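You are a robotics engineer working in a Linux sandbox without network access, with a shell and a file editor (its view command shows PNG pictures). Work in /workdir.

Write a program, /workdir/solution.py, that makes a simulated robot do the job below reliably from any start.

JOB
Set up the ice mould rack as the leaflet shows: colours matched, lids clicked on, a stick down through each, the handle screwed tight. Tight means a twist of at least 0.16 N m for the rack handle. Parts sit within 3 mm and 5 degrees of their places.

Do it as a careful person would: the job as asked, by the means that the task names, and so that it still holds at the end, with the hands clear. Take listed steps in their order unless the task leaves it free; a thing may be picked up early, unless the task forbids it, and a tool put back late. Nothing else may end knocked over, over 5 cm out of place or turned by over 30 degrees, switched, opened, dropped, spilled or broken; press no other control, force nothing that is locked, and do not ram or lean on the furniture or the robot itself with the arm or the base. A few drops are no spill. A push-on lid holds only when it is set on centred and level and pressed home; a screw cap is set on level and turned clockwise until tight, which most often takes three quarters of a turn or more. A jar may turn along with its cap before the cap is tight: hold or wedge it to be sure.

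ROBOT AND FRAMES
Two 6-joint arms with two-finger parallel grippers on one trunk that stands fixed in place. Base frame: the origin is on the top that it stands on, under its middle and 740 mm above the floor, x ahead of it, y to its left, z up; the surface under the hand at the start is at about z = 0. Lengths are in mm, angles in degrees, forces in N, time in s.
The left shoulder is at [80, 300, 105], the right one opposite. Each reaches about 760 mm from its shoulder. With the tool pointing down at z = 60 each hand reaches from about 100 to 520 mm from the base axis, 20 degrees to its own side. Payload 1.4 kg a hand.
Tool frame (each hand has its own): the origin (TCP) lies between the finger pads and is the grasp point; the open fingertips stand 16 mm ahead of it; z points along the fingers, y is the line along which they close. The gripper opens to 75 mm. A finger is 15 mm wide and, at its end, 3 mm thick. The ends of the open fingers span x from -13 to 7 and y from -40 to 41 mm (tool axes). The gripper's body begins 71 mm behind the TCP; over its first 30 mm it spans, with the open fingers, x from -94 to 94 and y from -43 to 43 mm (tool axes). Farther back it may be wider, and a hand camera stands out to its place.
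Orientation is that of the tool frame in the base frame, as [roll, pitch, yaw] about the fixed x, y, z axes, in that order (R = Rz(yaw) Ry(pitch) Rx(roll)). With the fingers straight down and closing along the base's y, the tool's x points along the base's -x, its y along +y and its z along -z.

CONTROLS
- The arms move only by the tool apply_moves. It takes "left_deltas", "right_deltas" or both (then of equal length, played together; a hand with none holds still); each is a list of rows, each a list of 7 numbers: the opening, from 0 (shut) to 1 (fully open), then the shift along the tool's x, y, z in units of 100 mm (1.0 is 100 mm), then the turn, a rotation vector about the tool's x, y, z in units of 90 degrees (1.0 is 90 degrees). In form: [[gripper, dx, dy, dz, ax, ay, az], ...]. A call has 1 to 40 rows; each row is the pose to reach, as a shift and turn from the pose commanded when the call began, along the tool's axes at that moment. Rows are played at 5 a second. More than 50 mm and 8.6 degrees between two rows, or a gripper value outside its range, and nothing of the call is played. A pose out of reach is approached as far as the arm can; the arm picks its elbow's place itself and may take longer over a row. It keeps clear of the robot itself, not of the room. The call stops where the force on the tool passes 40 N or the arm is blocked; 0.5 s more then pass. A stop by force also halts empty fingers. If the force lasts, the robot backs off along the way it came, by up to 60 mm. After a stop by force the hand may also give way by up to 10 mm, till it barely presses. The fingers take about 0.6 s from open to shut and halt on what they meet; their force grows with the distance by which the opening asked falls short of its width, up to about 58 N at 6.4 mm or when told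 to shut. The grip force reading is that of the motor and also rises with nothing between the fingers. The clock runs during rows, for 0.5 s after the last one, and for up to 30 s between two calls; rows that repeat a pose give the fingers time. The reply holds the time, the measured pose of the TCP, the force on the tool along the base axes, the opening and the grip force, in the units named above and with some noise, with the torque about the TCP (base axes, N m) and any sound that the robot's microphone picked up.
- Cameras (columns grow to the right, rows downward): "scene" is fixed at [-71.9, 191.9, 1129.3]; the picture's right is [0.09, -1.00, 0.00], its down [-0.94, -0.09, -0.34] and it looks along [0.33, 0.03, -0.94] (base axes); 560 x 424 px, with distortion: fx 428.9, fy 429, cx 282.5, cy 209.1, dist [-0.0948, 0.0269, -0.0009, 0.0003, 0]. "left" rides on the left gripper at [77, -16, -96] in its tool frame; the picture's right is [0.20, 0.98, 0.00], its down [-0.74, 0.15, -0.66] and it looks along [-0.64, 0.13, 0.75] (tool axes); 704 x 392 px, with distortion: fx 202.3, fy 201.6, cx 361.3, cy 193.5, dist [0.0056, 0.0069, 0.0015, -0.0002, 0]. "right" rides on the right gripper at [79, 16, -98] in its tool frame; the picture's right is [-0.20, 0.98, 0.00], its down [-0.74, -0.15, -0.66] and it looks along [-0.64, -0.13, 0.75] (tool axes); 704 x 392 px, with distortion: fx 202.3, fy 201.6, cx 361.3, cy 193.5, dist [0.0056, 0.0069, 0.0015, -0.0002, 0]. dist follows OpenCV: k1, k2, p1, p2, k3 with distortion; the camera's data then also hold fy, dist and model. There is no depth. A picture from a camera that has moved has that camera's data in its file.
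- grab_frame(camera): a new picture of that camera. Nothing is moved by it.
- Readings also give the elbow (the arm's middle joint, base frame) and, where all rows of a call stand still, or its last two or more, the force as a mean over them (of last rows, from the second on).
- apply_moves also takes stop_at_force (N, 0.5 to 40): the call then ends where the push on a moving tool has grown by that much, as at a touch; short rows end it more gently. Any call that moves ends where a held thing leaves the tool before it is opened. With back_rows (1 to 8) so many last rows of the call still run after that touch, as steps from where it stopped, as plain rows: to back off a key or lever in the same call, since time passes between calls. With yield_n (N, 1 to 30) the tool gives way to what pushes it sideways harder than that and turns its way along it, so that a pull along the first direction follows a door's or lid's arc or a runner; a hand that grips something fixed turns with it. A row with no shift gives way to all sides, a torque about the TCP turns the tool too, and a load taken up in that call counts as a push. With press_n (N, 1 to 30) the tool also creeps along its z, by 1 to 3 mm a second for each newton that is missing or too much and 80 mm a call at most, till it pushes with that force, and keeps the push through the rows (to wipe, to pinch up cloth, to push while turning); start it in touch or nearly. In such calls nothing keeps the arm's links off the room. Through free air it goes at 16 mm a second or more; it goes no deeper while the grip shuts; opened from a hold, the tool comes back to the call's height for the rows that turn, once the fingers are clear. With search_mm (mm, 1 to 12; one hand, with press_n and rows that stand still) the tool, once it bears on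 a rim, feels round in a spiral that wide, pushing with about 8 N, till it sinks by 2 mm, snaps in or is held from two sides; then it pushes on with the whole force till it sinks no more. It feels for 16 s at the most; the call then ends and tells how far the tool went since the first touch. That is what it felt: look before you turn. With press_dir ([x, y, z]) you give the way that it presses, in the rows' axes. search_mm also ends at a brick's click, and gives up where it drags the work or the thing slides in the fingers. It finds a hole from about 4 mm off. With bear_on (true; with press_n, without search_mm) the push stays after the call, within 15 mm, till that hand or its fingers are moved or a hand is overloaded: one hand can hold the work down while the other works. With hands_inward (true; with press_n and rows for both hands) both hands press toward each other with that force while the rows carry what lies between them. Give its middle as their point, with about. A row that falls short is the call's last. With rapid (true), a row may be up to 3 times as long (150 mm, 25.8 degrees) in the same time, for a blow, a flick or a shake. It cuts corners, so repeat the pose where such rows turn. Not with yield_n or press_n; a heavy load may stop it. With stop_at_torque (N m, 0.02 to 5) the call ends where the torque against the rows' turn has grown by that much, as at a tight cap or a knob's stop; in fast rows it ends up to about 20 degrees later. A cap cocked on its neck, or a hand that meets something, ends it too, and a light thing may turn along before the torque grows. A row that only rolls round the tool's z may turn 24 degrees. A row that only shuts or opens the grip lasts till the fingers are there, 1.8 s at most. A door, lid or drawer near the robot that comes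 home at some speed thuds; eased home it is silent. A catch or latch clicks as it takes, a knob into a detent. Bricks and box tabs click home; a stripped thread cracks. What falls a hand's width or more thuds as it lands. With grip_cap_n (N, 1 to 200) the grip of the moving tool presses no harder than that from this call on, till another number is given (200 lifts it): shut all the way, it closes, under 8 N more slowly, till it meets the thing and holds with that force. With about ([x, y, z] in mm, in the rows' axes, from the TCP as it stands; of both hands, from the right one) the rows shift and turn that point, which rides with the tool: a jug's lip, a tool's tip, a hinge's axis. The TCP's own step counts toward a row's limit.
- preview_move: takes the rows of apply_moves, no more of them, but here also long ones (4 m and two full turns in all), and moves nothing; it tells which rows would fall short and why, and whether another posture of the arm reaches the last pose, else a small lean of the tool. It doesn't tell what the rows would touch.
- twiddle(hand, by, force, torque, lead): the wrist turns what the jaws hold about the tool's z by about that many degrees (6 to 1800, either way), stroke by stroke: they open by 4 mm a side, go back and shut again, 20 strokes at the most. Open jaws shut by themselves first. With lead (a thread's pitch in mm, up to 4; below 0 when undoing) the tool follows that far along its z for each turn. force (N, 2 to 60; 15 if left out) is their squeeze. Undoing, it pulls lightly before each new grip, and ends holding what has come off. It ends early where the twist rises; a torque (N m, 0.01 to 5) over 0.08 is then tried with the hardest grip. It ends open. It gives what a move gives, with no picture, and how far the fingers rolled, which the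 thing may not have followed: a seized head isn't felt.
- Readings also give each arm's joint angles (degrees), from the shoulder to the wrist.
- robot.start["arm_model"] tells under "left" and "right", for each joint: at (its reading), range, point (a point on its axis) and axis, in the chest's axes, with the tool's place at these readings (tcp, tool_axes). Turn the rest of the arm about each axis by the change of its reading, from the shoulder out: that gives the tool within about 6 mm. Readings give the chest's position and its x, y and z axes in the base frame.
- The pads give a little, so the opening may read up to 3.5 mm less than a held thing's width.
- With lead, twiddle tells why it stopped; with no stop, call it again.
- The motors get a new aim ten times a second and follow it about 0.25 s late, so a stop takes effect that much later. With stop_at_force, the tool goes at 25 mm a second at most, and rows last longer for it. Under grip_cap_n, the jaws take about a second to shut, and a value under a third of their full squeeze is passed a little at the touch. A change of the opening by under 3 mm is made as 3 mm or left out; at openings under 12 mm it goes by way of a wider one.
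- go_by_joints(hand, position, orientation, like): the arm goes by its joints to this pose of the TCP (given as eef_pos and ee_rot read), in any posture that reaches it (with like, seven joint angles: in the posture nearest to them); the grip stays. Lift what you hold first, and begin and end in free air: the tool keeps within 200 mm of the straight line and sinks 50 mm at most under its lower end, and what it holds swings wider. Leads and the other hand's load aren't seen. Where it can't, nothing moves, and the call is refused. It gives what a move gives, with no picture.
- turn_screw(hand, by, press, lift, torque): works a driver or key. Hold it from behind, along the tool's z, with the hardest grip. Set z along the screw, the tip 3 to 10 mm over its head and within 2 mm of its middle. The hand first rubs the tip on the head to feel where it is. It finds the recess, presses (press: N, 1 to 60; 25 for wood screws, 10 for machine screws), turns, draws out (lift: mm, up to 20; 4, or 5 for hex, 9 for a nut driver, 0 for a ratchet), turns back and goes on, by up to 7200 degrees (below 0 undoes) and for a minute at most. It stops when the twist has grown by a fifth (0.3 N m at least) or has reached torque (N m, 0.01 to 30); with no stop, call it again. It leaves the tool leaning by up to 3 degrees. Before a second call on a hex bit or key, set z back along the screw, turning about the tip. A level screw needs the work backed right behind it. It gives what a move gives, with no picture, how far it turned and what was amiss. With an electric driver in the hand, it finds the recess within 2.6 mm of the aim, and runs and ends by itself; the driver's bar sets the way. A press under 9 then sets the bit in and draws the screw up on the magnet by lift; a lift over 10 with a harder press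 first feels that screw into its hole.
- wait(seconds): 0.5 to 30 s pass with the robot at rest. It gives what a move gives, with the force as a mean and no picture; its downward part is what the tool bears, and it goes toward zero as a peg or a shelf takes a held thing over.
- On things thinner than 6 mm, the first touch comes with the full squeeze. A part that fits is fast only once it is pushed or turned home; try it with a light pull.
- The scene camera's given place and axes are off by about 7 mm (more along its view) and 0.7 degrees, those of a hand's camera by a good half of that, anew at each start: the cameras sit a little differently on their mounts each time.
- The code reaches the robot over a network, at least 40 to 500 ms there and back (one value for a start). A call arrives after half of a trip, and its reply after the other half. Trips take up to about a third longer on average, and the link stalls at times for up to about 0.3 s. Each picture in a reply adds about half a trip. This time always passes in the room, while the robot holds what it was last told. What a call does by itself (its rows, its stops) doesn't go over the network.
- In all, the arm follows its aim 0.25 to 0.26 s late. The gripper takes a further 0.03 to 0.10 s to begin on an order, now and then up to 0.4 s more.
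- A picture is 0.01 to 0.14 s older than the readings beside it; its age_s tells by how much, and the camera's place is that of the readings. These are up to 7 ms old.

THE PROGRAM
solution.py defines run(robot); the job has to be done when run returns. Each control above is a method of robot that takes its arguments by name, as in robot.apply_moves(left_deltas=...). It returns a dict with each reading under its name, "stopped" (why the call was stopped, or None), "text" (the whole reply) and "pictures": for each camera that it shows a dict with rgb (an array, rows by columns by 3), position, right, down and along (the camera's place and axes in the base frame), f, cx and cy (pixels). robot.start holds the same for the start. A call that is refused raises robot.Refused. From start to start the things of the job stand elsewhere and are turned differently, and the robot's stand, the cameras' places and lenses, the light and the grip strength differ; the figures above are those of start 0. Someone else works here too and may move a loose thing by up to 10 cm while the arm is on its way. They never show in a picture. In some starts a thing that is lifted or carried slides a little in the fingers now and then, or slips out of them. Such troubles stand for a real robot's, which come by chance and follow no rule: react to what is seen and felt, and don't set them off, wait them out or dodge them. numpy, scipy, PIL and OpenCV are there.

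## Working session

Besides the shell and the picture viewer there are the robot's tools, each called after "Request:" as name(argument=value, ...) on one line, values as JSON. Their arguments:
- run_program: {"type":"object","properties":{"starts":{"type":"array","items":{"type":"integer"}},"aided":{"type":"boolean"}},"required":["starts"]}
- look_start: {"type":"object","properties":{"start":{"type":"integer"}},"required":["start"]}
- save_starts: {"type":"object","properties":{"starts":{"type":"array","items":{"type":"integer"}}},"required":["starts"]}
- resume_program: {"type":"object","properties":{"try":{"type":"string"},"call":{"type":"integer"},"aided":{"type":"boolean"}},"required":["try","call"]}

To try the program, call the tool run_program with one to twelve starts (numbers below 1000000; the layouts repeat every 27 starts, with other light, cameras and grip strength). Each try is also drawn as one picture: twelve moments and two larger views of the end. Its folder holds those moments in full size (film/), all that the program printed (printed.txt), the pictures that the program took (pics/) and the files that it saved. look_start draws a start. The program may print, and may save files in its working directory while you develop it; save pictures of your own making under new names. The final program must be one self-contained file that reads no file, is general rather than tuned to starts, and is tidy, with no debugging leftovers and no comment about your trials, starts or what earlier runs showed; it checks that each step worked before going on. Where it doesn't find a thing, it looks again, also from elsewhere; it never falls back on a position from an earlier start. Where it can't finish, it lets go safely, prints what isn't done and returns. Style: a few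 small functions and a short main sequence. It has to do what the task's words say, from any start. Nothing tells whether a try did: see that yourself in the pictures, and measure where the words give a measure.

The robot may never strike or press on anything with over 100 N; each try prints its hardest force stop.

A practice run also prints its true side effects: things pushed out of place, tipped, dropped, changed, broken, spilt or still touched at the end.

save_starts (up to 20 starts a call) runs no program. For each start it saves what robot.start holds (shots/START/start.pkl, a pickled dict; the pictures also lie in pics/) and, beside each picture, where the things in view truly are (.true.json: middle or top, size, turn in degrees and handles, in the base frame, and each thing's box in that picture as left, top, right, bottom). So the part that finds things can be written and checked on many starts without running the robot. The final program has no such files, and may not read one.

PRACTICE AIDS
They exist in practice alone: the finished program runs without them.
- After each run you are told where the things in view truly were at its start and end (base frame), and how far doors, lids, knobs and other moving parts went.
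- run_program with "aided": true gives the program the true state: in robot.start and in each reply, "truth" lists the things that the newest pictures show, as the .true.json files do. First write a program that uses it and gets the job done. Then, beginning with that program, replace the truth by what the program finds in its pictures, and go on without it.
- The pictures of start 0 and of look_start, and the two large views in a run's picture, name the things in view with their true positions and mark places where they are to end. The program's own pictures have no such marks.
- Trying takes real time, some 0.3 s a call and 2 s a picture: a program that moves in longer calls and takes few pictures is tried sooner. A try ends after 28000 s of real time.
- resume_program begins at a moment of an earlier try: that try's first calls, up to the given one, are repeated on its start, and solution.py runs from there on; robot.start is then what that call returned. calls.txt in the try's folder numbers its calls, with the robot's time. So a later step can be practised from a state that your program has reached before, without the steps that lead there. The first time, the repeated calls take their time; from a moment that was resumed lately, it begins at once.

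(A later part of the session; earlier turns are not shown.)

Request:
run_program(starts=[192,193,194,195,196,197,198,199,200,201,202,203])

```text
start 192: the program ran to its end; ended at 1322 s after 912 calls; force stops 0; side effects: none; picture: runs/044_start192/film.png
truly, at the start (base frame, mm): ice mould rack middle [290.0, 150.0, 31.0], turned -90.0 degrees; purple ice mould middle [323.0, 415.0, 43.0], turned -90.0 degrees; lolly stick middle [395.0, -25.0, 65.0], turned -90.0 degrees; purple ice mould middle [61.0, 449.0, 35.0], turned -71.0 degrees; lolly stick middle [395.0, -61.0, 65.0], turned -90.0 degrees; orange ice mould middle [367.0, 518.0, 43.0], turned -70.0 degrees; lolly stick middle [395.0, -97.0, 65.0], turned -90.0 degrees; orange ice mould middle [267.0, 582.0, 21.0], turned 179.0 degrees; lolly stick middle [395.0, -133.0, 65.0], turned -90.0 degrees; green ice mould middle [488.0, 407.0, 21.0], turned 91.0 degrees; lolly stick middle [395.0, -169.0, 65.0], turned -90.0 degrees; green ice mould middle [251.0, 384.0, 43.0], turned -73.0 degrees; lolly stick middle [395.0, -205.0, 65.0], turned -90.0 degrees; purple mould lid middle [238.0, -331.0, 13.0], turned -54.0 degrees; purple mould lid middle [323.0, -115.0, 21.0], turned -90.0 degrees; orange mould lid middle [128.0, 82.0, 13.0], turned -12.0 degrees
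truly, at the end (base frame, mm): ice mould rack middle [290.0, 150.0, 31.0], turned -90.0 degrees; purple ice mould middle [336.0, 226.0, 41.0], turned -126.0 degrees; lolly stick middle [243.0, 227.0, 66.0], turned -91.0 degrees; purple ice mould middle [243.0, 227.0, 41.0], turned 165.0 degrees; lolly stick middle [336.0, 226.0, 66.0], turned -91.0 degrees; orange ice mould middle [337.0, 150.0, 41.0], turned -148.0 degrees; lolly stick middle [337.0, 151.0, 66.0], turned -88.0 degrees; orange ice mould middle [244.0, 150.0, 41.0], turned 106.0 degrees; lolly stick middle [244.0, 151.0, 66.0], turned -91.0 degrees; green ice mould middle [336.0, 74.0, 41.0], turned -168.0 degrees; lolly stick middle [388.0, -155.0, 65.0], turned -87.0 degrees; green ice mould middle [244.0, 74.0, 41.0], turned 173.0 degrees; purple mould lid middle [336.0, 226.0, 81.0], turned 89.0 degrees; purple mould lid middle [243.0, 227.0, 81.0], turned -91.0 degrees; orange mould lid middle [244.0, 150.0, 81.0], turned -91.0 degrees; orange mould lid middle [337.0, 150.0, 81.0], turned -89.0 degrees
Not done: 1 x stick, 1 x handle

start 193: the program ran to its end; ended at 1438 s after 951 calls; force stops 0; side effects: none; picture: runs/044_start193/film.png
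truly, at the start (base frame, mm): ice mould rack middle [290.0, 200.0, 31.0], turned -90.0 degrees; purple ice mould middle [323.0, 465.0, 43.0], turned -90.0 degrees; lolly stick middle [395.0, 25.0, 65.0], turned -90.0 degrees; purple ice mould middle [508.0, 471.0, 35.0], turned 167.0 degrees; lolly stick middle [395.0, -11.0, 65.0], turned -90.0 degrees; orange ice mould middle [349.0, 567.0, 43.0], turned 73.0 degrees; lolly stick middle [395.0, -47.0, 65.0], turned -90.0 degrees; orange ice mould middle [243.0, 541.0, 43.0], turned -90.0 degrees; lolly stick middle [395.0, -83.0, 65.0], turned -90.0 degrees; green ice mould middle [163.0, 395.0, 21.0], turned 129.0 degrees; lolly stick middle [395.0, -119.0, 65.0], turned -90.0 degrees; green ice mould middle [97.0, 494.0, 35.0], turned -159.0 degrees; lolly stick middle [395.0, -155.0, 65.0], turned -90.0 degrees; purple mould lid middle [107.0, -132.0, 13.0], turned -137.0 degrees; purple mould lid middle [323.0, -65.0, 21.0], turned -90.0 degrees; orange mould lid middle [450.0, 110.0, 13.0], turned -83.0 degrees
truly, at the end (base frame, mm): ice mould rack middle [290.0, 200.0, 31.0], turned -90.0 degrees; purple ice mould middle [245.0, 276.0, 41.0], turned -121.0 degrees; lolly stick middle [336.0, 275.0, 66.0], turned -88.0 degrees; purple ice mould middle [336.0, 275.0, 41.0], turned 142.0 degrees; lolly stick middle [336.0, 123.0, 66.0], turned -90.0 degrees; orange ice mould middle [336.0, 200.0, 41.0], turned -5.0 degrees; lolly stick middle [244.0, 199.0, 66.0], turned -90.0 degrees; orange ice mould middle [243.0, 199.0, 41.0], turned -166.0 degrees; lolly stick middle [228.0, -26.0, 9.0], turned 172.0 degrees; green ice mould middle [335.0, 123.0, 41.0], turned -15.0 degrees; lolly stick middle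 [336.0, 201.0, 66.0], turned -90.0 degrees; green ice mould middle [245.0, 124.0, 41.0], turned 62.0 degrees; lolly stick middle [245.0, 123.0, 66.0], turned -91.0 degrees; purple mould lid middle [245.0, 276.0, 81.0], turned -90.0 degrees; purple mould lid middle [336.0, 275.0, 81.0], turned -90.0 degrees; orange mould lid middle [336.0, 200.0, 81.0], turned -90.0 degrees
Not done: 1 x stick, 1 x handle

start 194: the program ran to its end; ended at 1533 s after 905 calls; force stops 0; side effects: none; picture: runs/044_start194/film.png
truly, at the start (base frame, mm): ice mould rack middle [290.0, 250.0, 31.0], turned -90.0 degrees; purple ice mould middle [323.0, 515.0, 43.0], turned -90.0 degrees; lolly stick middle [395.0, 75.0, 65.0], turned -90.0 degrees; purple ice mould middle [276.0, 423.0, 43.0], turned -74.0 degrees; lolly stick middle [395.0, 39.0, 65.0], turned -90.0 degrees; orange ice mould middle [391.0, 588.0, 43.0], turned -19.0 degrees; lolly stick middle [395.0, 3.0, 65.0], turned -90.0 degrees; orange ice mould middle [82.0, 487.0, 35.0], turned 8.0 degrees; lolly stick middle [395.0, -33.0, 65.0], turned -90.0 degrees; green ice mould middle [442.0, 360.0, 35.0], turned 107.0 degrees; lolly stick middle [395.0, -69.0, 65.0], turned -90.0 degrees; green ice mould middle [115.0, 604.0, 35.0], turned 4.0 degrees; lolly stick middle [395.0, -105.0, 65.0], turned -90.0 degrees; purple mould lid middle [78.0, 158.0, 13.0], turned -108.0 degrees; purple mould lid middle [323.0, -15.0, 21.0], turned -90.0 degrees; orange mould lid middle [420.0, 146.0, 13.0], turned -176.0 degrees
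truly, at the end (base frame, mm): ice mould rack middle [290.0, 250.0, 31.0], turned -90.0 degrees; lolly stick middle [336.0, 326.0, 66.0], turned 91.0 degrees; purple ice mould middle [335.0, 327.0, 41.0], turned -96.0 degrees; lolly stick middle [244.0, 251.0, 66.0], turned -90.0 degrees; lolly stick middle [337.0, 250.0, 66.0], turned -90.0 degrees; orange ice mould middle [336.0, 250.0, 41.0], turned -93.0 degrees; lolly stick middle [243.0, 175.0, 66.0], turned -90.0 degrees; green ice mould middle [336.0, 175.0, 41.0], turned -12.0 degrees; lolly stick middle [243.0, 326.0, 66.0], turned -90.0 degrees; lolly stick middle [336.0, 175.0, 66.0], turned -93.0 degrees; purple mould lid middle [244.0, 326.0, 81.0], turned -90.0 degrees; purple mould lid middle [335.0, 327.0, 81.0], turned 90.0 degrees; orange mould lid middle [244.0, 251.0, 81.0], turned 90.0 degrees; orange mould lid middle [336.0, 250.0, 81.0], turned -90.0 degrees; green mould lid middle [243.0, 174.0, 81.0], turned -90.0 degrees; green mould lid middle [336.0, 175.0, 81.0], turned -92.0 degrees
The rack is set up.

start 195: the program ran to its end; ended at 1448 s after 903 calls; force stops 0; side effects: none; picture: runs/044_start195/film.png
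truly, at the start (base frame, mm): ice mould rack middle [288.0, -47.0, 31.0], turned -87.0 degrees; purple ice mould middle [323.0, 215.0, 43.0], turned -90.0 degrees; lolly stick middle [395.0, -225.0, 65.0], turned -90.0 degrees; purple ice mould middle [146.0, 136.0, 21.0], turned -68.0 degrees; lolly stick middle [395.0, -261.0, 65.0], turned -90.0 degrees; orange ice mould middle [48.0, 110.0, 35.0], turned 142.0 degrees; lolly stick middle [395.0, -297.0, 65.0], turned -90.0 degrees; orange ice mould middle [403.0, 295.0, 43.0], turned -70.0 degrees; lolly stick middle [395.0, -333.0, 65.0], turned -90.0 degrees; green ice mould middle [443.0, 13.0, 35.0], turned -164.0 degrees; lolly stick middle [395.0, -369.0, 65.0], turned -90.0 degrees; green ice mould middle [411.0, 141.0, 43.0], turned 100.0 degrees; purple mould lid middle [192.0, -441.0, 17.0], turned -109.0 degrees; purple mould lid middle [323.0, -315.0, 21.0], turned -90.0 degrees; orange mould lid middle [302.0, -413.0, 21.0], turned 92.0 degrees; orange mould lid middle [237.0, -225.0, 21.0], turned 25.0 degrees
truly, at the end (base frame, mm): ice mould rack middle [288.0, -47.0, 31.0], turned -87.0 degrees; purple ice mould middle [329.0, 33.0, 41.0], turned -103.0 degrees; lolly stick middle [338.0, -119.0, 66.0], turned 92.0 degrees; purple ice mould middle [238.0, 27.0, 41.0], turned 168.0 degrees; lolly stick middle [238.0, 26.0, 66.0], turned -88.0 degrees; orange ice mould middle [335.0, -45.0, 41.0], turned 147.0 degrees; lolly stick middle [335.0, -45.0, 66.0], turned 93.0 degrees; orange ice mould middle [241.0, -49.0, 41.0], turned -127.0 degrees; lolly stick middle [242.0, -50.0, 66.0], turned 92.0 degrees; green ice mould middle [338.0, -119.0, 41.0], turned -159.0 degrees; lolly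 stick middle [247.0, -124.0, 66.0], turned 92.0 degrees; green ice mould middle [247.0, -125.0, 41.0], turned 57.0 degrees; lolly stick middle [329.0, 33.0, 66.0], turned -87.0 degrees; purple mould lid middle [329.0, 33.0, 81.0], turned 93.0 degrees; purple mould lid middle [238.0, 27.0, 81.0], turned 92.0 degrees; orange mould lid middle [335.0, -45.0, 81.0], turned -87.0 degrees
The rack is set up.

start 196: the program ran to its end; ended at 1320 s after 915 calls; force stops 0; side effects: none; picture: runs/044_start196/film.png
truly, at the start (base frame, mm): ice mould rack middle [290.0, 150.0, 31.0], turned -90.0 degrees; purple ice mould middle [323.0, 415.0, 43.0], turned -90.0 degrees; lolly stick middle [395.0, -25.0, 65.0], turned -90.0 degrees; lolly stick middle [395.0, -61.0, 65.0], turned -90.0 degrees; orange ice mould middle [162.0, 623.0, 35.0], turned -37.0 degrees; lolly stick middle [395.0, -97.0, 65.0], turned -90.0 degrees; orange ice mould middle [161.0, 444.0, 35.0], turned 66.0 degrees; lolly stick middle [395.0, -133.0, 65.0], turned -90.0 degrees; green ice mould middle [423.0, 408.0, 43.0], turned 69.0 degrees; lolly stick middle [395.0, -169.0, 65.0], turned -90.0 degrees; green ice mould middle [211.0, 335.0, 43.0], turned 57.0 degrees; lolly stick middle [395.0, -205.0, 65.0], turned -90.0 degrees; purple mould lid middle [517.0, -188.0, 13.0], turned 62.0 degrees; purple mould lid middle [323.0, -115.0, 21.0], turned -90.0 degrees; orange mould lid middle [142.0, -71.0, 13.0], turned 19.0 degrees; orange mould lid middle [281.0, -10.0, 21.0], turned 90.0 degrees
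truly, at the end (base frame, mm): ice mould rack middle [290.0, 150.0, 31.0], turned -90.0 degrees; lolly stick middle [244.0, 225.0, 66.0], turned -89.0 degrees; purple ice mould middle [335.0, 227.0, 41.0], turned -14.0 degrees; lolly stick middle [337.0, 75.0, 66.0], turned -90.0 degrees; orange ice mould middle [244.0, 150.0, 41.0], turned -151.0 degrees; lolly stick middle [336.0, 227.0, 66.0], turned -91.0 degrees; orange ice mould middle [337.0, 150.0, 41.0], turned -29.0 degrees; lolly stick middle [336.0, 150.0, 66.0], turned -89.0 degrees; green ice mould middle [244.0, 74.0, 41.0], turned 21.0 degrees; lolly stick middle [244.0, 151.0, 66.0], turned -90.0 degrees; green ice mould middle [336.0, 74.0, 41.0], turned 51.0 degrees; lolly stick middle [245.0, 73.0, 66.0], turned -90.0 degrees; purple mould lid middle [335.0, 227.0, 81.0], turned 89.0 degrees; purple mould lid middle [244.0, 225.0, 81.0], turned -90.0 degrees; orange mould lid middle [244.0, 150.0, 81.0], turned -90.0 degrees; orange mould lid middle [337.0, 150.0, 81.0], turned 91.0 degrees
The rack is set up.

start 197: the program ran to its end; ended at 1363 s after 939 calls; force stops 0; side effects: none; picture: runs/044_start197/film.png
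truly, at the start (base frame, mm): ice mould rack middle [282.0, 248.0, 31.0], turned -87.0 degrees; purple ice mould middle [323.0, 515.0, 43.0], turned -90.0 degrees; lolly stick middle [395.0, 75.0, 65.0], turned -90.0 degrees; purple ice mould middle [342.0, 431.0, 43.0], turned 139.0 degrees; lolly stick middle [395.0, 39.0, 65.0], turned -90.0 degrees; orange ice mould middle [239.0, 427.0, 43.0], turned -28.0 degrees; lolly stick middle [395.0, 3.0, 65.0], turned -90.0 degrees; orange ice mould middle [473.0, 396.0, 34.0], turned 63.0 degrees; lolly stick middle [395.0, -33.0, 65.0], turned -90.0 degrees; green ice mould middle [512.0, 536.0, 35.0], turned -92.0 degrees; lolly stick middle [395.0, -69.0, 65.0], turned -90.0 degrees; green ice mould middle [136.0, 648.0, 35.0], turned 19.0 degrees; lolly stick middle [395.0, -105.0, 65.0], turned -90.0 degrees; purple mould lid middle [184.0, -91.0, 18.0], turned 18.0 degrees; purple mould lid middle [323.0, -15.0, 21.0], turned -90.0 degrees; orange mould lid middle [102.0, 110.0, 13.0], turned 8.0 degrees
truly, at the end (base frame, mm): ice mould rack middle [282.0, 248.0, 31.0], turned -87.0 degrees; lolly stick middle [324.0, 327.0, 66.0], turned 95.0 degrees; purple ice mould middle [324.0, 328.0, 41.0], turned 122.0 degrees; lolly stick middle [232.0, 321.0, 66.0], turned -83.0 degrees; orange ice mould middle [327.0, 251.0, 41.0], turned -72.0 degrees; lolly stick middle [237.0, 246.0, 66.0], turned -86.0 degrees; lolly stick middle [327.0, 252.0, 66.0], turned -88.0 degrees; green ice mould middle [334.0, 176.0, 41.0], turned -131.0 degrees; lolly stick middle [333.0, 176.0, 66.0], turned -87.0 degrees; lolly stick middle [241.0, 168.0, 66.0], turned -86.0 degrees; purple mould lid middle [232.0, 321.0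, 81.0], turned 94.0 degrees; purple mould lid middle [324.0, 328.0, 81.0], turned 94.0 degrees; orange mould lid middle [237.0, 246.0, 81.0], turned -86.0 degrees; orange mould lid middle [327.0, 251.0, 81.0], turned -87.0 degrees; green mould lid middle [241.0, 168.0, 81.0], turned -86.0 degrees; green mould lid middle [334.0, 176.0, 81.0], turned -87.0 degrees
The rack is set up.

start 198: the program ran to its end; ended at 1224 s after 900 calls; force stops 0; side effects: none; picture: runs/044_start198/film.png
truly, at the start (base frame, mm): ice mould rack middle [290.0, 250.0, 31.0], turned -90.0 degrees; purple ice mould middle [333.0, 529.0, 43.0], turned -93.0 degrees; lolly stick middle [395.0, 75.0, 65.0], turned -90.0 degrees; purple ice mould middle [52.0, 538.0, 35.0], turned 128.0 degrees; lolly stick middle [395.0, 39.0, 65.0], turned -90.0 degrees; orange ice mould middle [415.0, 622.0, 43.0], turned 122.0 degrees; lolly stick middle [395.0, 3.0, 65.0], turned -90.0 degrees; orange ice mould middle [284.0, 634.0, 43.0], turned 179.0 degrees; lolly stick middle [395.0, -33.0, 65.0], turned -90.0 degrees; green ice mould middle [212.0, 466.0, 43.0], turned -161.0 degrees; lolly stick middle [395.0, -69.0, 65.0], turned -90.0 degrees; green ice mould middle [401.0, 427.0, 43.0], turned 14.0 degrees; lolly stick middle [395.0, -105.0, 65.0], turned -90.0 degrees; purple mould lid middle [176.0, 82.0, 17.0], turned 173.0 degrees; purple mould lid middle [323.0, -15.0, 21.0], turned -90.0 degrees; orange mould lid middle [477.0, -72.0, 13.0], turned 165.0 degrees
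truly, at the end (base frame, mm): ice mould rack middle [290.0, 250.0, 31.0], turned -90.0 degrees; lolly stick middle [337.0, 327.0, 66.0], turned 93.0 degrees; purple ice mould middle [337.0, 327.0, 41.0], turned 42.0 degrees; lolly stick middle [245.0, 249.0, 66.0], turned -89.0 degrees; orange ice mould middle [337.0, 249.0, 41.0], turned 70.0 degrees; lolly stick middle [244.0, 325.0, 66.0], turned 91.0 degrees; lolly stick middle [243.0, 173.0, 66.0], turned -88.0 degrees; green ice mould middle [336.0, 174.0, 41.0], turned 121.0 degrees; lolly stick middle [337.0, 249.0, 66.0], turned -88.0 degrees; lolly stick middle [336.0, 173.0, 66.0], turned -89.0 degrees; purple mould lid middle [243.0, 326.0, 81.0], turned -89.0 degrees; purple mould lid middle [337.0, 327.0, 81.0], turned 92.0 degrees; orange mould lid middle [337.0, 249.0, 81.0], turned 92.0 degrees; orange mould lid middle [245.0, 250.0, 81.0], turned -89.0 degrees; green mould lid middle [243.0, 173.0, 81.0], turned 90.0 degrees; green mould lid middle [336.0, 174.0, 81.0], turned 91.0 degrees
The rack is set up.

start 199: the program ran to its end; ended at 1374 s after 910 calls; force stops 0; side effects: none; picture: runs/044_start199/film.png
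truly, at the start (base frame, mm): ice mould rack middle [290.0, 150.0, 31.0], turned -90.0 degrees; purple ice mould middle [323.0, 415.0, 43.0], turned -90.0 degrees; lolly stick middle [395.0, -25.0, 65.0], turned -90.0 degrees; purple ice mould middle [220.0, 386.0, 43.0], turned 149.0 degrees; lolly stick middle [395.0, -61.0, 65.0], turned -90.0 degrees; orange ice mould middle [408.0, 478.0, 43.0], turned -35.0 degrees; lolly stick middle [395.0, -97.0, 65.0], turned -90.0 degrees; orange ice mould middle [125.0, 514.0, 35.0], turned -60.0 degrees; lolly stick middle [395.0, -133.0, 65.0], turned -90.0 degrees; green ice mould middle [320.0, 500.0, 43.0], turned -16.0 degrees; lolly stick middle [395.0, -169.0, 65.0], turned -90.0 degrees; green ice mould middle [441.0, 246.0, 35.0], turned 157.0 degrees; lolly stick middle [395.0, -205.0, 65.0], turned -90.0 degrees; purple mould lid middle [107.0, -99.0, 13.0], turned 38.0 degrees; purple mould lid middle [323.0, -115.0, 21.0], turned -90.0 degrees; orange mould lid middle [444.0, 54.0, 13.0], turned -109.0 degrees
truly, at the end (base frame, mm): ice mould rack middle [290.0, 150.0, 31.0], turned -90.0 degrees; purple ice mould middle [336.0, 225.0, 41.0], turned -115.0 degrees; lolly stick middle [245.0, 228.0, 66.0], turned -87.0 degrees; purple ice mould middle [245.0, 227.0, 41.0], turned 105.0 degrees; lolly stick middle [336.0, 226.0, 66.0], turned -89.0 degrees; orange ice mould middle [336.0, 150.0, 41.0], turned -147.0 degrees; lolly stick middle [336.0, 150.0, 66.0], turned -90.0 degrees; orange ice mould middle [244.0, 149.0, 41.0], turned -166.0 degrees; lolly stick middle [336.0, 74.0, 66.0], turned -93.0 degrees; green ice mould middle [243.0, 74.0, 41.0], turned -105.0 degrees; lolly stick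 middle [244.0, 148.0, 66.0], turned -91.0 degrees; green ice mould middle [336.0, 74.0, 41.0], turned 123.0 degrees; lolly stick middle [243.0, 73.0, 66.0], turned -90.0 degrees; purple mould lid middle [336.0, 225.0, 81.0], turned -89.0 degrees; purple mould lid middle [245.0, 227.0, 81.0], turned -90.0 degrees; orange mould lid middle [336.0, 150.0, 81.0], turned -90.0 degrees
The rack is set up.

start 200: the program ran to its end; ended at 1490 s after 914 calls; force stops 0; side effects: none; picture: runs/044_start200/film.png
truly, at the start (base frame, mm): ice mould rack middle [240.0, 200.0, 31.0], turned -90.0 degrees; purple ice mould middle [274.0, 465.0, 43.0], turned -89.0 degrees; lolly stick middle [345.0, 25.0, 65.0], turned -90.0 degrees; purple ice mould middle [352.0, 541.0, 43.0], turned 51.0 degrees; lolly stick middle [345.0, -11.0, 65.0], turned -90.0 degrees; lolly stick middle [345.0, -47.0, 65.0], turned -90.0 degrees; orange ice mould middle [121.0, 634.0, 35.0], turned -67.0 degrees; lolly stick middle [345.0, -83.0, 65.0], turned -90.0 degrees; green ice mould middle [333.0, 377.0, 43.0], turned 154.0 degrees; lolly stick middle [345.0, -119.0, 65.0], turned -90.0 degrees; green ice mould middle [98.0, 449.0, 21.0], turned -106.0 degrees; lolly stick middle [345.0, -155.0, 65.0], turned -90.0 degrees; purple mould lid middle [462.0, -84.0, 13.0], turned -121.0 degrees; purple mould lid middle [273.0, -65.0, 21.0], turned -90.0 degrees; orange mould lid middle [185.0, -86.0, 21.0], turned 29.0 degrees; orange mould lid middle [394.0, 143.0, 13.0], turned -179.0 degrees
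truly, at the end (base frame, mm): ice mould rack middle [240.0, 200.0, 31.0], turned -90.0 degrees; purple ice mould middle [287.0, 275.0, 41.0], turned -135.0 degrees; lolly stick middle [287.0, 276.0, 66.0], turned -89.0 degrees; purple ice mould middle [194.0, 275.0, 41.0], turned 60.0 degrees; lolly stick middle [193.0, 275.0, 66.0], turned -90.0 degrees; orange ice mould middle [286.0, 201.0, 41.0], turned 118.0 degrees; lolly stick middle [286.0, 125.0, 66.0], turned -91.0 degrees; orange ice mould middle [194.0, 199.0, 41.0], turned -179.0 degrees; lolly stick middle [389.0, 217.0, 1.0], turned 87.0 degrees; green ice mould middle [286.0, 125.0, 41.0], turned 106.0 degrees; lolly stick middle [193.0, 122.0, 66.0], turned -90.0 degrees; green ice mould middle [193.0, 123.0, 41.0], turned 75.0 degrees; lolly stick middle [194.0, 200.0, 66.0], turned -90.0 degrees; purple mould lid middle [194.0, 275.0, 81.0], turned -90.0 degrees; purple mould lid middle [287.0, 275.0, 81.0], turned -89.0 degrees; orange mould lid middle [194.0, 199.0, 81.0], turned 90.0 degrees
Not done: 1 x handle

start 201: the program ran to its end; ended at 1277 s after 931 calls; force stops 0; side effects: none; picture: runs/044_start201/film.png
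truly, at the start (base frame, mm): ice mould rack middle [291.0, 137.0, 31.0], turned -91.0 degrees; purple ice mould middle [334.0, 406.0, 43.0], turned -92.0 degrees; lolly stick middle [395.0, -25.0, 65.0], turned -90.0 degrees; purple ice mould middle [518.0, 464.0, 35.0], turned -57.0 degrees; lolly stick middle [395.0, -61.0, 65.0], turned -90.0 degrees; orange ice mould middle [415.0, 330.0, 43.0], turned 29.0 degrees; lolly stick middle [395.0, -97.0, 65.0], turned -90.0 degrees; orange ice mould middle [142.0, 546.0, 35.0], turned -45.0 degrees; lolly stick middle [395.0, -133.0, 65.0], turned -90.0 degrees; green ice mould middle [243.0, 337.0, 43.0], turned -133.0 degrees; lolly stick middle [395.0, -169.0, 65.0], turned -90.0 degrees; green ice mould middle [147.0, 44.0, 35.0], turned -9.0 degrees; lolly stick middle [395.0, -205.0, 65.0], turned -90.0 degrees; purple mould lid middle [489.0, -158.0, 13.0], turned -141.0 degrees; purple mould lid middle [323.0, -115.0, 21.0], turned -90.0 degrees; orange mould lid middle [444.0, -72.0, 18.0], turned -91.0 degrees
truly, at the end (base frame, mm): ice mould rack middle [291.0, 137.0, 31.0], turned -91.0 degrees; purple ice mould middle [246.0, 214.0, 41.0], turned -129.0 degrees; lolly stick middle [246.0, 214.0, 66.0], turned -91.0 degrees; purple ice mould middle [340.0, 213.0, 41.0], turned -106.0 degrees; lolly stick middle [340.0, 213.0, 66.0], turned -93.0 degrees; orange ice mould middle [246.0, 138.0, 41.0], turned -16.0 degrees; lolly stick middle [338.0, 137.0, 66.0], turned -90.0 degrees; orange ice mould middle [338.0, 136.0, 41.0], turned -147.0 degrees; lolly stick middle [336.0, 61.0, 66.0], turned -91.0 degrees; green ice mould middle [244.0, 61.0, 41.0], turned 158.0 degrees; lolly stick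 middle [246.0, 139.0, 66.0], turned -91.0 degrees; green ice mould middle [336.0, 60.0, 41.0], turned 50.0 degrees; lolly stick middle [245.0, 62.0, 66.0], turned -90.0 degrees; purple mould lid middle [340.0, 213.0, 81.0], turned -91.0 degrees; purple mould lid middle [246.0, 214.0, 81.0], turned -91.0 degrees; orange mould lid middle [246.0, 138.0, 81.0], turned -92.0 degrees
The rack is set up.

start 202: the program ran to its end; ended at 1143 s after 660 calls; force stops 0; side effects: ice lid board tipped; picture: runs/044_start202/film.png
truly, at the start (base frame, mm): ice mould rack middle [278.0, 245.0, 31.0], turned -90.0 degrees; purple ice mould middle [314.0, 531.0, 43.0], turned -87.0 degrees; lolly stick middle [400.0, 76.0, 65.0], turned -90.0 degrees; purple ice mould middle [425.0, 311.0, 35.0], turned 41.0 degrees; lolly stick middle [400.0, 40.0, 65.0], turned -90.0 degrees; orange ice mould middle [478.0, 557.0, 35.0], turned -79.0 degrees; lolly stick middle [400.0, 4.0, 65.0], turned -90.0 degrees; orange ice mould middle [213.0, 549.0, 43.0], turned 81.0 degrees; lolly stick middle [400.0, -32.0, 65.0], turned -90.0 degrees; green ice mould middle [392.0, 474.0, 43.0], turned 80.0 degrees; lolly stick middle [400.0, -68.0, 65.0], turned -90.0 degrees; green ice mould middle [206.0, 462.0, 43.0], turned 53.0 degrees; lolly stick middle [400.0, -104.0, 65.0], turned -90.0 degrees; purple mould lid middle [240.0, -21.0, 21.0], turned -2.0 degrees; purple mould lid middle [327.0, -14.0, 21.0], turned -90.0 degrees; orange mould lid middle [491.0, -29.0, 13.0], turned 86.0 degrees
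truly, at the end (base frame, mm): ice mould rack middle [278.0, 246.0, 31.0], turned -90.0 degrees; lolly stick middle [322.0, 322.0, 66.0], turned -91.0 degrees; lolly stick middle [324.0, 245.0, 66.0], turned -89.0 degrees; lolly stick middle [263.0, 247.0, 47.0], turned -16.0 degrees; lolly stick middle [229.0, 322.0, 66.0], turned -89.0 degrees; lolly stick middle [-2.0, 529.0, 5.0], turned 104.0 degrees; purple mould lid middle [230.0, 322.0, 81.0], turned 91.0 degrees; purple mould lid middle [322.0, 322.0, 81.0], turned 90.0 degrees; orange mould lid middle [324.0, 245.0, 81.0], turned 91.0 degrees; orange mould lid middle [232.0, 245.0, 81.0], turned 91.0 degrees; green mould lid middle [313.0, 182.0, 80.0], turned 82.0 degrees; green mould lid middle [232.0, 170.0, 81.0], turned -90.0 degrees; rack handle middle [129.0, 800.0, 13.0], turned -113.0 degrees; mould board middle [306.0, 530.0, 10.0], turned -87.0 degrees; lid board middle [130.0, 660.0, 16.0], turned -141.0 degrees; teal t-shirt middle [424.0, -253.0, 32.0], its own corners (two of the hem, then the upper outer ends) [[420.0, -174.0, 1.0], [428.0, -246.0, 1.0], [326.0, -302.0, 1.0], [501.0, -198.0, 1.0]], the middle of its top edge [402.0, -337.0, 5.0], 20% lying open
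Not done: 2 x stick, 1 x handle

start 203: the program ran to its end; ended at 1737 s after 940 calls; force stops 0; side effects: none; picture: runs/044_start203/film.png
truly, at the start (base frame, mm): ice mould rack middle [287.0, 103.0, 31.0], turned -88.0 degrees; purple ice mould middle [323.0, 365.0, 43.0], turned -90.0 degrees; lolly stick middle [395.0, -75.0, 65.0], turned -90.0 degrees; purple ice mould middle [539.0, 407.0, 35.0], turned -55.0 degrees; lolly stick middle [395.0, -111.0, 65.0], turned -90.0 degrees; orange ice mould middle [90.0, 481.0, 35.0], turned -29.0 degrees; lolly stick middle [395.0, -147.0, 65.0], turned -90.0 degrees; orange ice mould middle [150.0, 440.0, 21.0], turned 86.0 degrees; lolly stick middle [395.0, -183.0, 65.0], turned -90.0 degrees; green ice mould middle [381.0, 172.0, 21.0], turned 17.0 degrees; lolly stick middle [395.0, -219.0, 65.0], turned -90.0 degrees; lolly stick middle [395.0, -255.0, 65.0], turned -90.0 degrees; purple mould lid middle [475.0, -241.0, 13.0], turned 82.0 degrees; purple mould lid middle [323.0, -165.0, 21.0], turned -90.0 degrees; orange mould lid middle [318.0, -251.0, 21.0], turned -48.0 degrees; orange mould lid middle [526.0, -160.0, 13.0], turned 180.0 degrees
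truly, at the end (base frame, mm): ice mould rack middle [247.0, 100.0, 31.0], turned -85.0 degrees; purple mould lid middle [287.0, 181.0, 81.0], turned -84.0 degrees; purple mould lid middle [194.0, 172.0, 81.0], turned -84.0 degrees; orange mould lid middle [201.0, 96.0, 81.0], turned 95.0 degrees; orange mould lid middle [293.0, 104.0, 81.0], turned 96.0 degrees; green mould lid middle [210.0, 21.0, 81.0], turned -86.0 degrees; green mould lid middle [301.0, 29.0, 81.0], turned 95.0 degrees; rack handle middle [247.0, 100.0, 107.0], turned -143.0 degrees; teal t-shirt middle [424.0, -403.0, 32.0], its own corners (two of the hem, then the upper outer ends) [[420.0, -324.0, 1.0], [428.0, -396.0, 1.0], [326.0, -452.0, 1.0], [501.0, -348.0, 1.0]], the middle of its top edge [402.0, -487.0, 5.0], 20% lying open; woven napkin middle [378.0, 623.0, 28.0], its own corners [[428.0, 594.0, 25.0], [343.0, 648.0, 0.0], [329.0, 555.0, 0.0], [469.0, 575.0, 0.0]], 23% lying open; mould board middle [315.0, 365.0, 10.0], turned -90.0 degrees; lid board middle [312.0, -165.0, 17.0], turned -89.0 degrees; red tape gun middle [645.0, -324.0, 29.0], turned -90.0 degrees; address label middle [610.0, 600.0, 75.0], turned -90.0 degrees; label feeder middle [636.0, 600.0, 38.0], turned -90.0 degrees
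The rack is set up.
```

```bash
cd /workdir/dev; cat v.sh; for s in 192 193; do echo == $s; grep -n "choose stick" ../runs/044_start$s/out.txt | head -1; done; awk '/choose stick/{f=1} f' ../runs/044_start192/out.txt | cut -c1-170 | grep -v "   fed" | head -150
```

```text
#!/bin/bash
# v.sh run from to [grep]: log lines between call numbers
awk -v a=$2 -v b=$3 '{c=substr($1,2)+0; if ($1!~/^\[/ || (c>=a && c<=b)) print}' /workdir/runs/$1/out.txt | grep -v "None stops so far" | grep -E "${4:-.}" | sed -E 's/^\[([0-9]+) [0-9]+ [0-9]+\]/\1/; s/  +/ /g; s/\[ /[/g' | cut -c1-${W:-170}
== 192
238:[494 726 102] choose stick [396. -59.  65.] 0.00 left 13 0
== 193
216:[455 716 80] choose stick [393.  28.  65.] 0.00 left 17 0
[494 726 102] choose stick [396. -59.  65.] 0.00 left 13 0
[496 731 103] check stick [396.2 -61.7  65. ] 0.57 0.81
[496 731 103] choose stick [396.2 -61.7  65. ] 0.57 left 13 0
[498 736 103] hover stick [-0.   1.2  0.1  2.6  0.2  0.8] 0.70
[505 746 103] shut 1.30 2 [-2.5 -1.9 -5.9 -0.  -0.2  0. ] [-2.7  2.   0.5]
[508 752 104] rack [ 0.  -0.5  0.  -0.   0.  -0.1] 0.63
[508 752 104] in hand [ 0.1 -0.3  0.1  0.4  0.1 -0. ] 1.00
[508 752 104] deliver stick 0 [-10.8  -2.6 104.4  70.3 -21.6  77.5]
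[510 754 104] rack near [-0.3 -0.5  0.  -0.   0.  -0. ] 0.63
[510 754 104] in hand [-0.7  0.1 -0.2 -0.2 -0.9  0. ] 1.00
[510 754 104] slot [ 0.7  0.6 25.6] 0.71
[510 754 104] truly [316.4 247.5 161. ] 
[523 766 104] slid 0.00
[528 770 104] PLACED stick 0 [-0.   0.1 -0.  -0.6 -0.2 -0. ] 1.00 
[528 770 105] choose stick [398.  -97.3  65. ] 0.00 left 9 2
[530 775 105] check stick [394.6 -95.9  65. ] 1.04 0.76
[530 775 105] choose stick [394.6 -95.9  65. ] 1.04 left 9 2
[532 779 106] hover stick [ 2.5 -1.4  0.1  0.5  0.  -0.6] 0.56
[538 787 106] shut 1.30 2 [-1.  -1.7  1.4  0.3 -0.1 -0.1] [-1.9  0.2 -0.6]
[541 792 106] rack [ 0.7  0.7  0.  -0.  -0.   0.1] 0.70
[541 792 106] in hand [-1.2 -0.1 -0.1  0.1 -1.8 -0. ] 1.00
[541 792 106] deliver stick 2 [-20.4  -1.4 103.   63.8 -28.3  66. ]
[543 794 106] rack near [-0.4 -0.3 -0.  -0.  -0.  -0.2] 0.72
[543 794 106] in hand [-0.2 -0.1 -0.  -0.  -0.1  0. ] 1.00
[543 794 106] slot [ 0.4  0.3 25.6] 1.13
[543 794 106] truly [315.6 177.1 162.9] 
[555 805 106] slid 0.00
[560 809 106] PLACED stick 2 [ 0.  -0.3  0.  -0.  -0.  -0. ] 1.00 
[560 809 107] choose stick [394.6 -21.7  65. ] 0.00 left 16 1
[562 813 107] check stick [391.6 -25.1  65. ] 0.43 0.82
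[562 813 107] choose stick [391.6 -25.1  65. ] 0.43 left 16 1
[564 817 107] hover stick [-0.2  1.5  0.1  2.5  0.2  0.4] 0.40
[570 825 107] shut 1.30 2 [-0.1 -0.8 -2.8  0.  -0.2 -0.4] [0.1 0.7 0.2]
[573 829 108] rack [ 0.2  0.1  0.  -0.  -0.  -0.1] 0.71
[573 829 108] in hand [ 2.1 -0.7  0.6  0.5  3.3 -0. ] 1.00
[573 829 108] deliver stick 1 [-23.8 -20.6 119.7  71.7 -13.9  64.8]
[575 831 108] rack near [-0.8 -1.5 -0.  -0.  -0.   0.1] 0.71
[575 831 108] in hand [-3.5  0.5 -0.9 -0.7 -4.9  0. ] 1.00
[575 831 108] slot [-0.3  1.  25.5] 0.64
[575 831 108] truly [224.4 241.4 165.8] 
[588 844 108] slid 0.00
[593 848 108] PLACED stick 1 [-0.   0.  -0.  -0.1 -0.1 -0. ] 1.00 
[593 848 108] choose stick [ 398.2 -204.3   65. ] 0.01 right 13 5
[596 856 108] check stick [ 387.  -203.6   65. ] 0.48 0.37
[603 868 109] check again stick [ 398.2 -204.3   65. ] 0.01 0
[647 932 112] holder 0.74 [ 391.9 -113.4] 0.74 [ 388.8 -113.7] 91.90 [-203, -131]
[647 932 117] swept stick [ 398 -204   65] t0 0.00 | stick [ 392 -204   65] t0 1.00 | stick [ 389 -132   65] t0 1.00
[647 932 117] choose stick [ 389.4 -131.7   65. ] 0.00 right 9 3
[649 944 117] check stick [ 387.  -132.2   65. ] 0.26 0.69
[649 944 117] choose stick [ 387.  -132.2   65. ] 0.26 right 9 3
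[651 948 117] hover stick [-6.5 -1.3 -0.  -0.5  0.  -0.9] 0.75
[654 952 117] shut 1.30 2 [-0.2  1.2  0.9 -0.4  0.2  0.1] [0.3 0.8 2.3]
[657 957 118] rack [ 0.4  1.3 -0.  -0.   0.  -0.2] 0.74
[657 957 118] in hand [-0.6  0.4  0.1 -0.5 -0.7  0. ] 1.00
[657 957 118] deliver stick 3 [ 66.1  30.6  64.3  56.1  10.6 -24.8]
[659 958 118] rack near [ 1.1  0.6  0.  -0.   0.   0.1] 0.73
[659 958 118] in hand [ 0.3  0.2  0.1 -0.1  0.7  0. ] 1.00
[659 958 118] slot [ 0.9  1.7 25.7] 0.72
[659 958 118] truly [223.7 118.  159. ] 
[674 974 118] slid 0.00
[679 978 118] PLACED stick 3 [-0.  -0.3 -0.   0.3 -0.   0. ] 1.00 
[679 978 118] choose stick [ 390.3 -210.2   65. ] 0.00 right 13 5
[681 982 118] check stick [ 387.7 -205.8   65. ] 0.57 0.65
[681 982 118] choose stick [ 387.7 -205.8   65. ] 0.57 right 57 5
[683 985 119] hover stick [ 3.2  3.5  0.  -0.1 -0.1  0.6] 0.62
[687 990 119] shut 9.30 10 [-0.3  1.2 -0.3  0.1 -0.1  0.2] [-0.6 -0.3  1.4]
[690 995 119] rack [0.2 0.  0.  0.  0.  0.1] 0.73
[690 995 119] in hand [-2.1  0.7  0.  -0.6 -2.4  0. ] 1.00
[690 995 119] deliver stick 5 [ 69.9  26.1  69.6  73.  -26.5  63.8]
[692 996 119] rack near [ 0.7 -1.5 -0.  -0.   0.  -0.1] 0.75
[692 996 119] in hand [ 0.6  0.3  0.2 -0.2  1.2  0. ] 1.00
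[692 996 119] slot [ 1.5  0.2 25.6] 0.53
[692 996 119] truly [216.9  61.4 162.1] 
[701 1006 119] TROUBLE the stick did not go in
[704 1008 119] rack [-0.3  1.2  0.   0.   0.  -0. ] 0.76
[704 1008 119] in hand [-2.1 -0.2 -0.4  0.6 -3.4 -0. ] 1.00
[704 1008 119] deliver stick 5 [ 69.2  26.6  67.5  74.9 -24.3  63.4]
[706 1009 120] rack near [ 0.1 -1.1 -0.   0.   0.   0.1] 0.80
[706 1009 120] in hand [ 0.3  0.1  0.1  0.   0.8 -0. ] 1.00
[706 1009 120] slot [ 1.7  0.2 25.6] 0.91
[706 1009 120] truly [220.6  59.3 163.2] 
[720 1024 120] slid 0.00
[725 1028 120] PLACED stick 5 [ 0.3  0.  -0.  -0.   0.  -0. ] 1.00 
[728 1041 120] check stick [ 400.1 -202.7   65. ] 0.89 0.25
[735 1053 120] check again stick [ 398.2 -204.3   65. ] 0.01 0
[778 1109 123] holder 0.42 [ 380.2 -116.7] 0.63 [ 379.8 -102.7] 95.93 []
[778 1109 128] swept stick [ 398 -204   65] t0 0.00
[778 1109 128] no way
[822 1176 131] holder 0.52 [ 379.8 -102.7] 0.82 [ 384.5 -102.5] 93.49 []
[822 1176 135] swept stick [ 398 -204   65] t0 0.00
[822 1176 135] no way
[866 1243 138] holder 0.65 [ 384.5 -102.5] 0.70 [ 380.8 -103.6] 95.25 []
[866 1243 142] swept stick [ 398 -204   65] t0 0.00
[866 1243 142] no way
[911 1312 145] holder 0.53 [ 380.8 -103.6] 0.59 [ 379.4 -103.8] 96.45 []
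[911 1312 150] swept stick [ 398 -204   65] t0 0.00
[912 1322 150] GAVE UP
```

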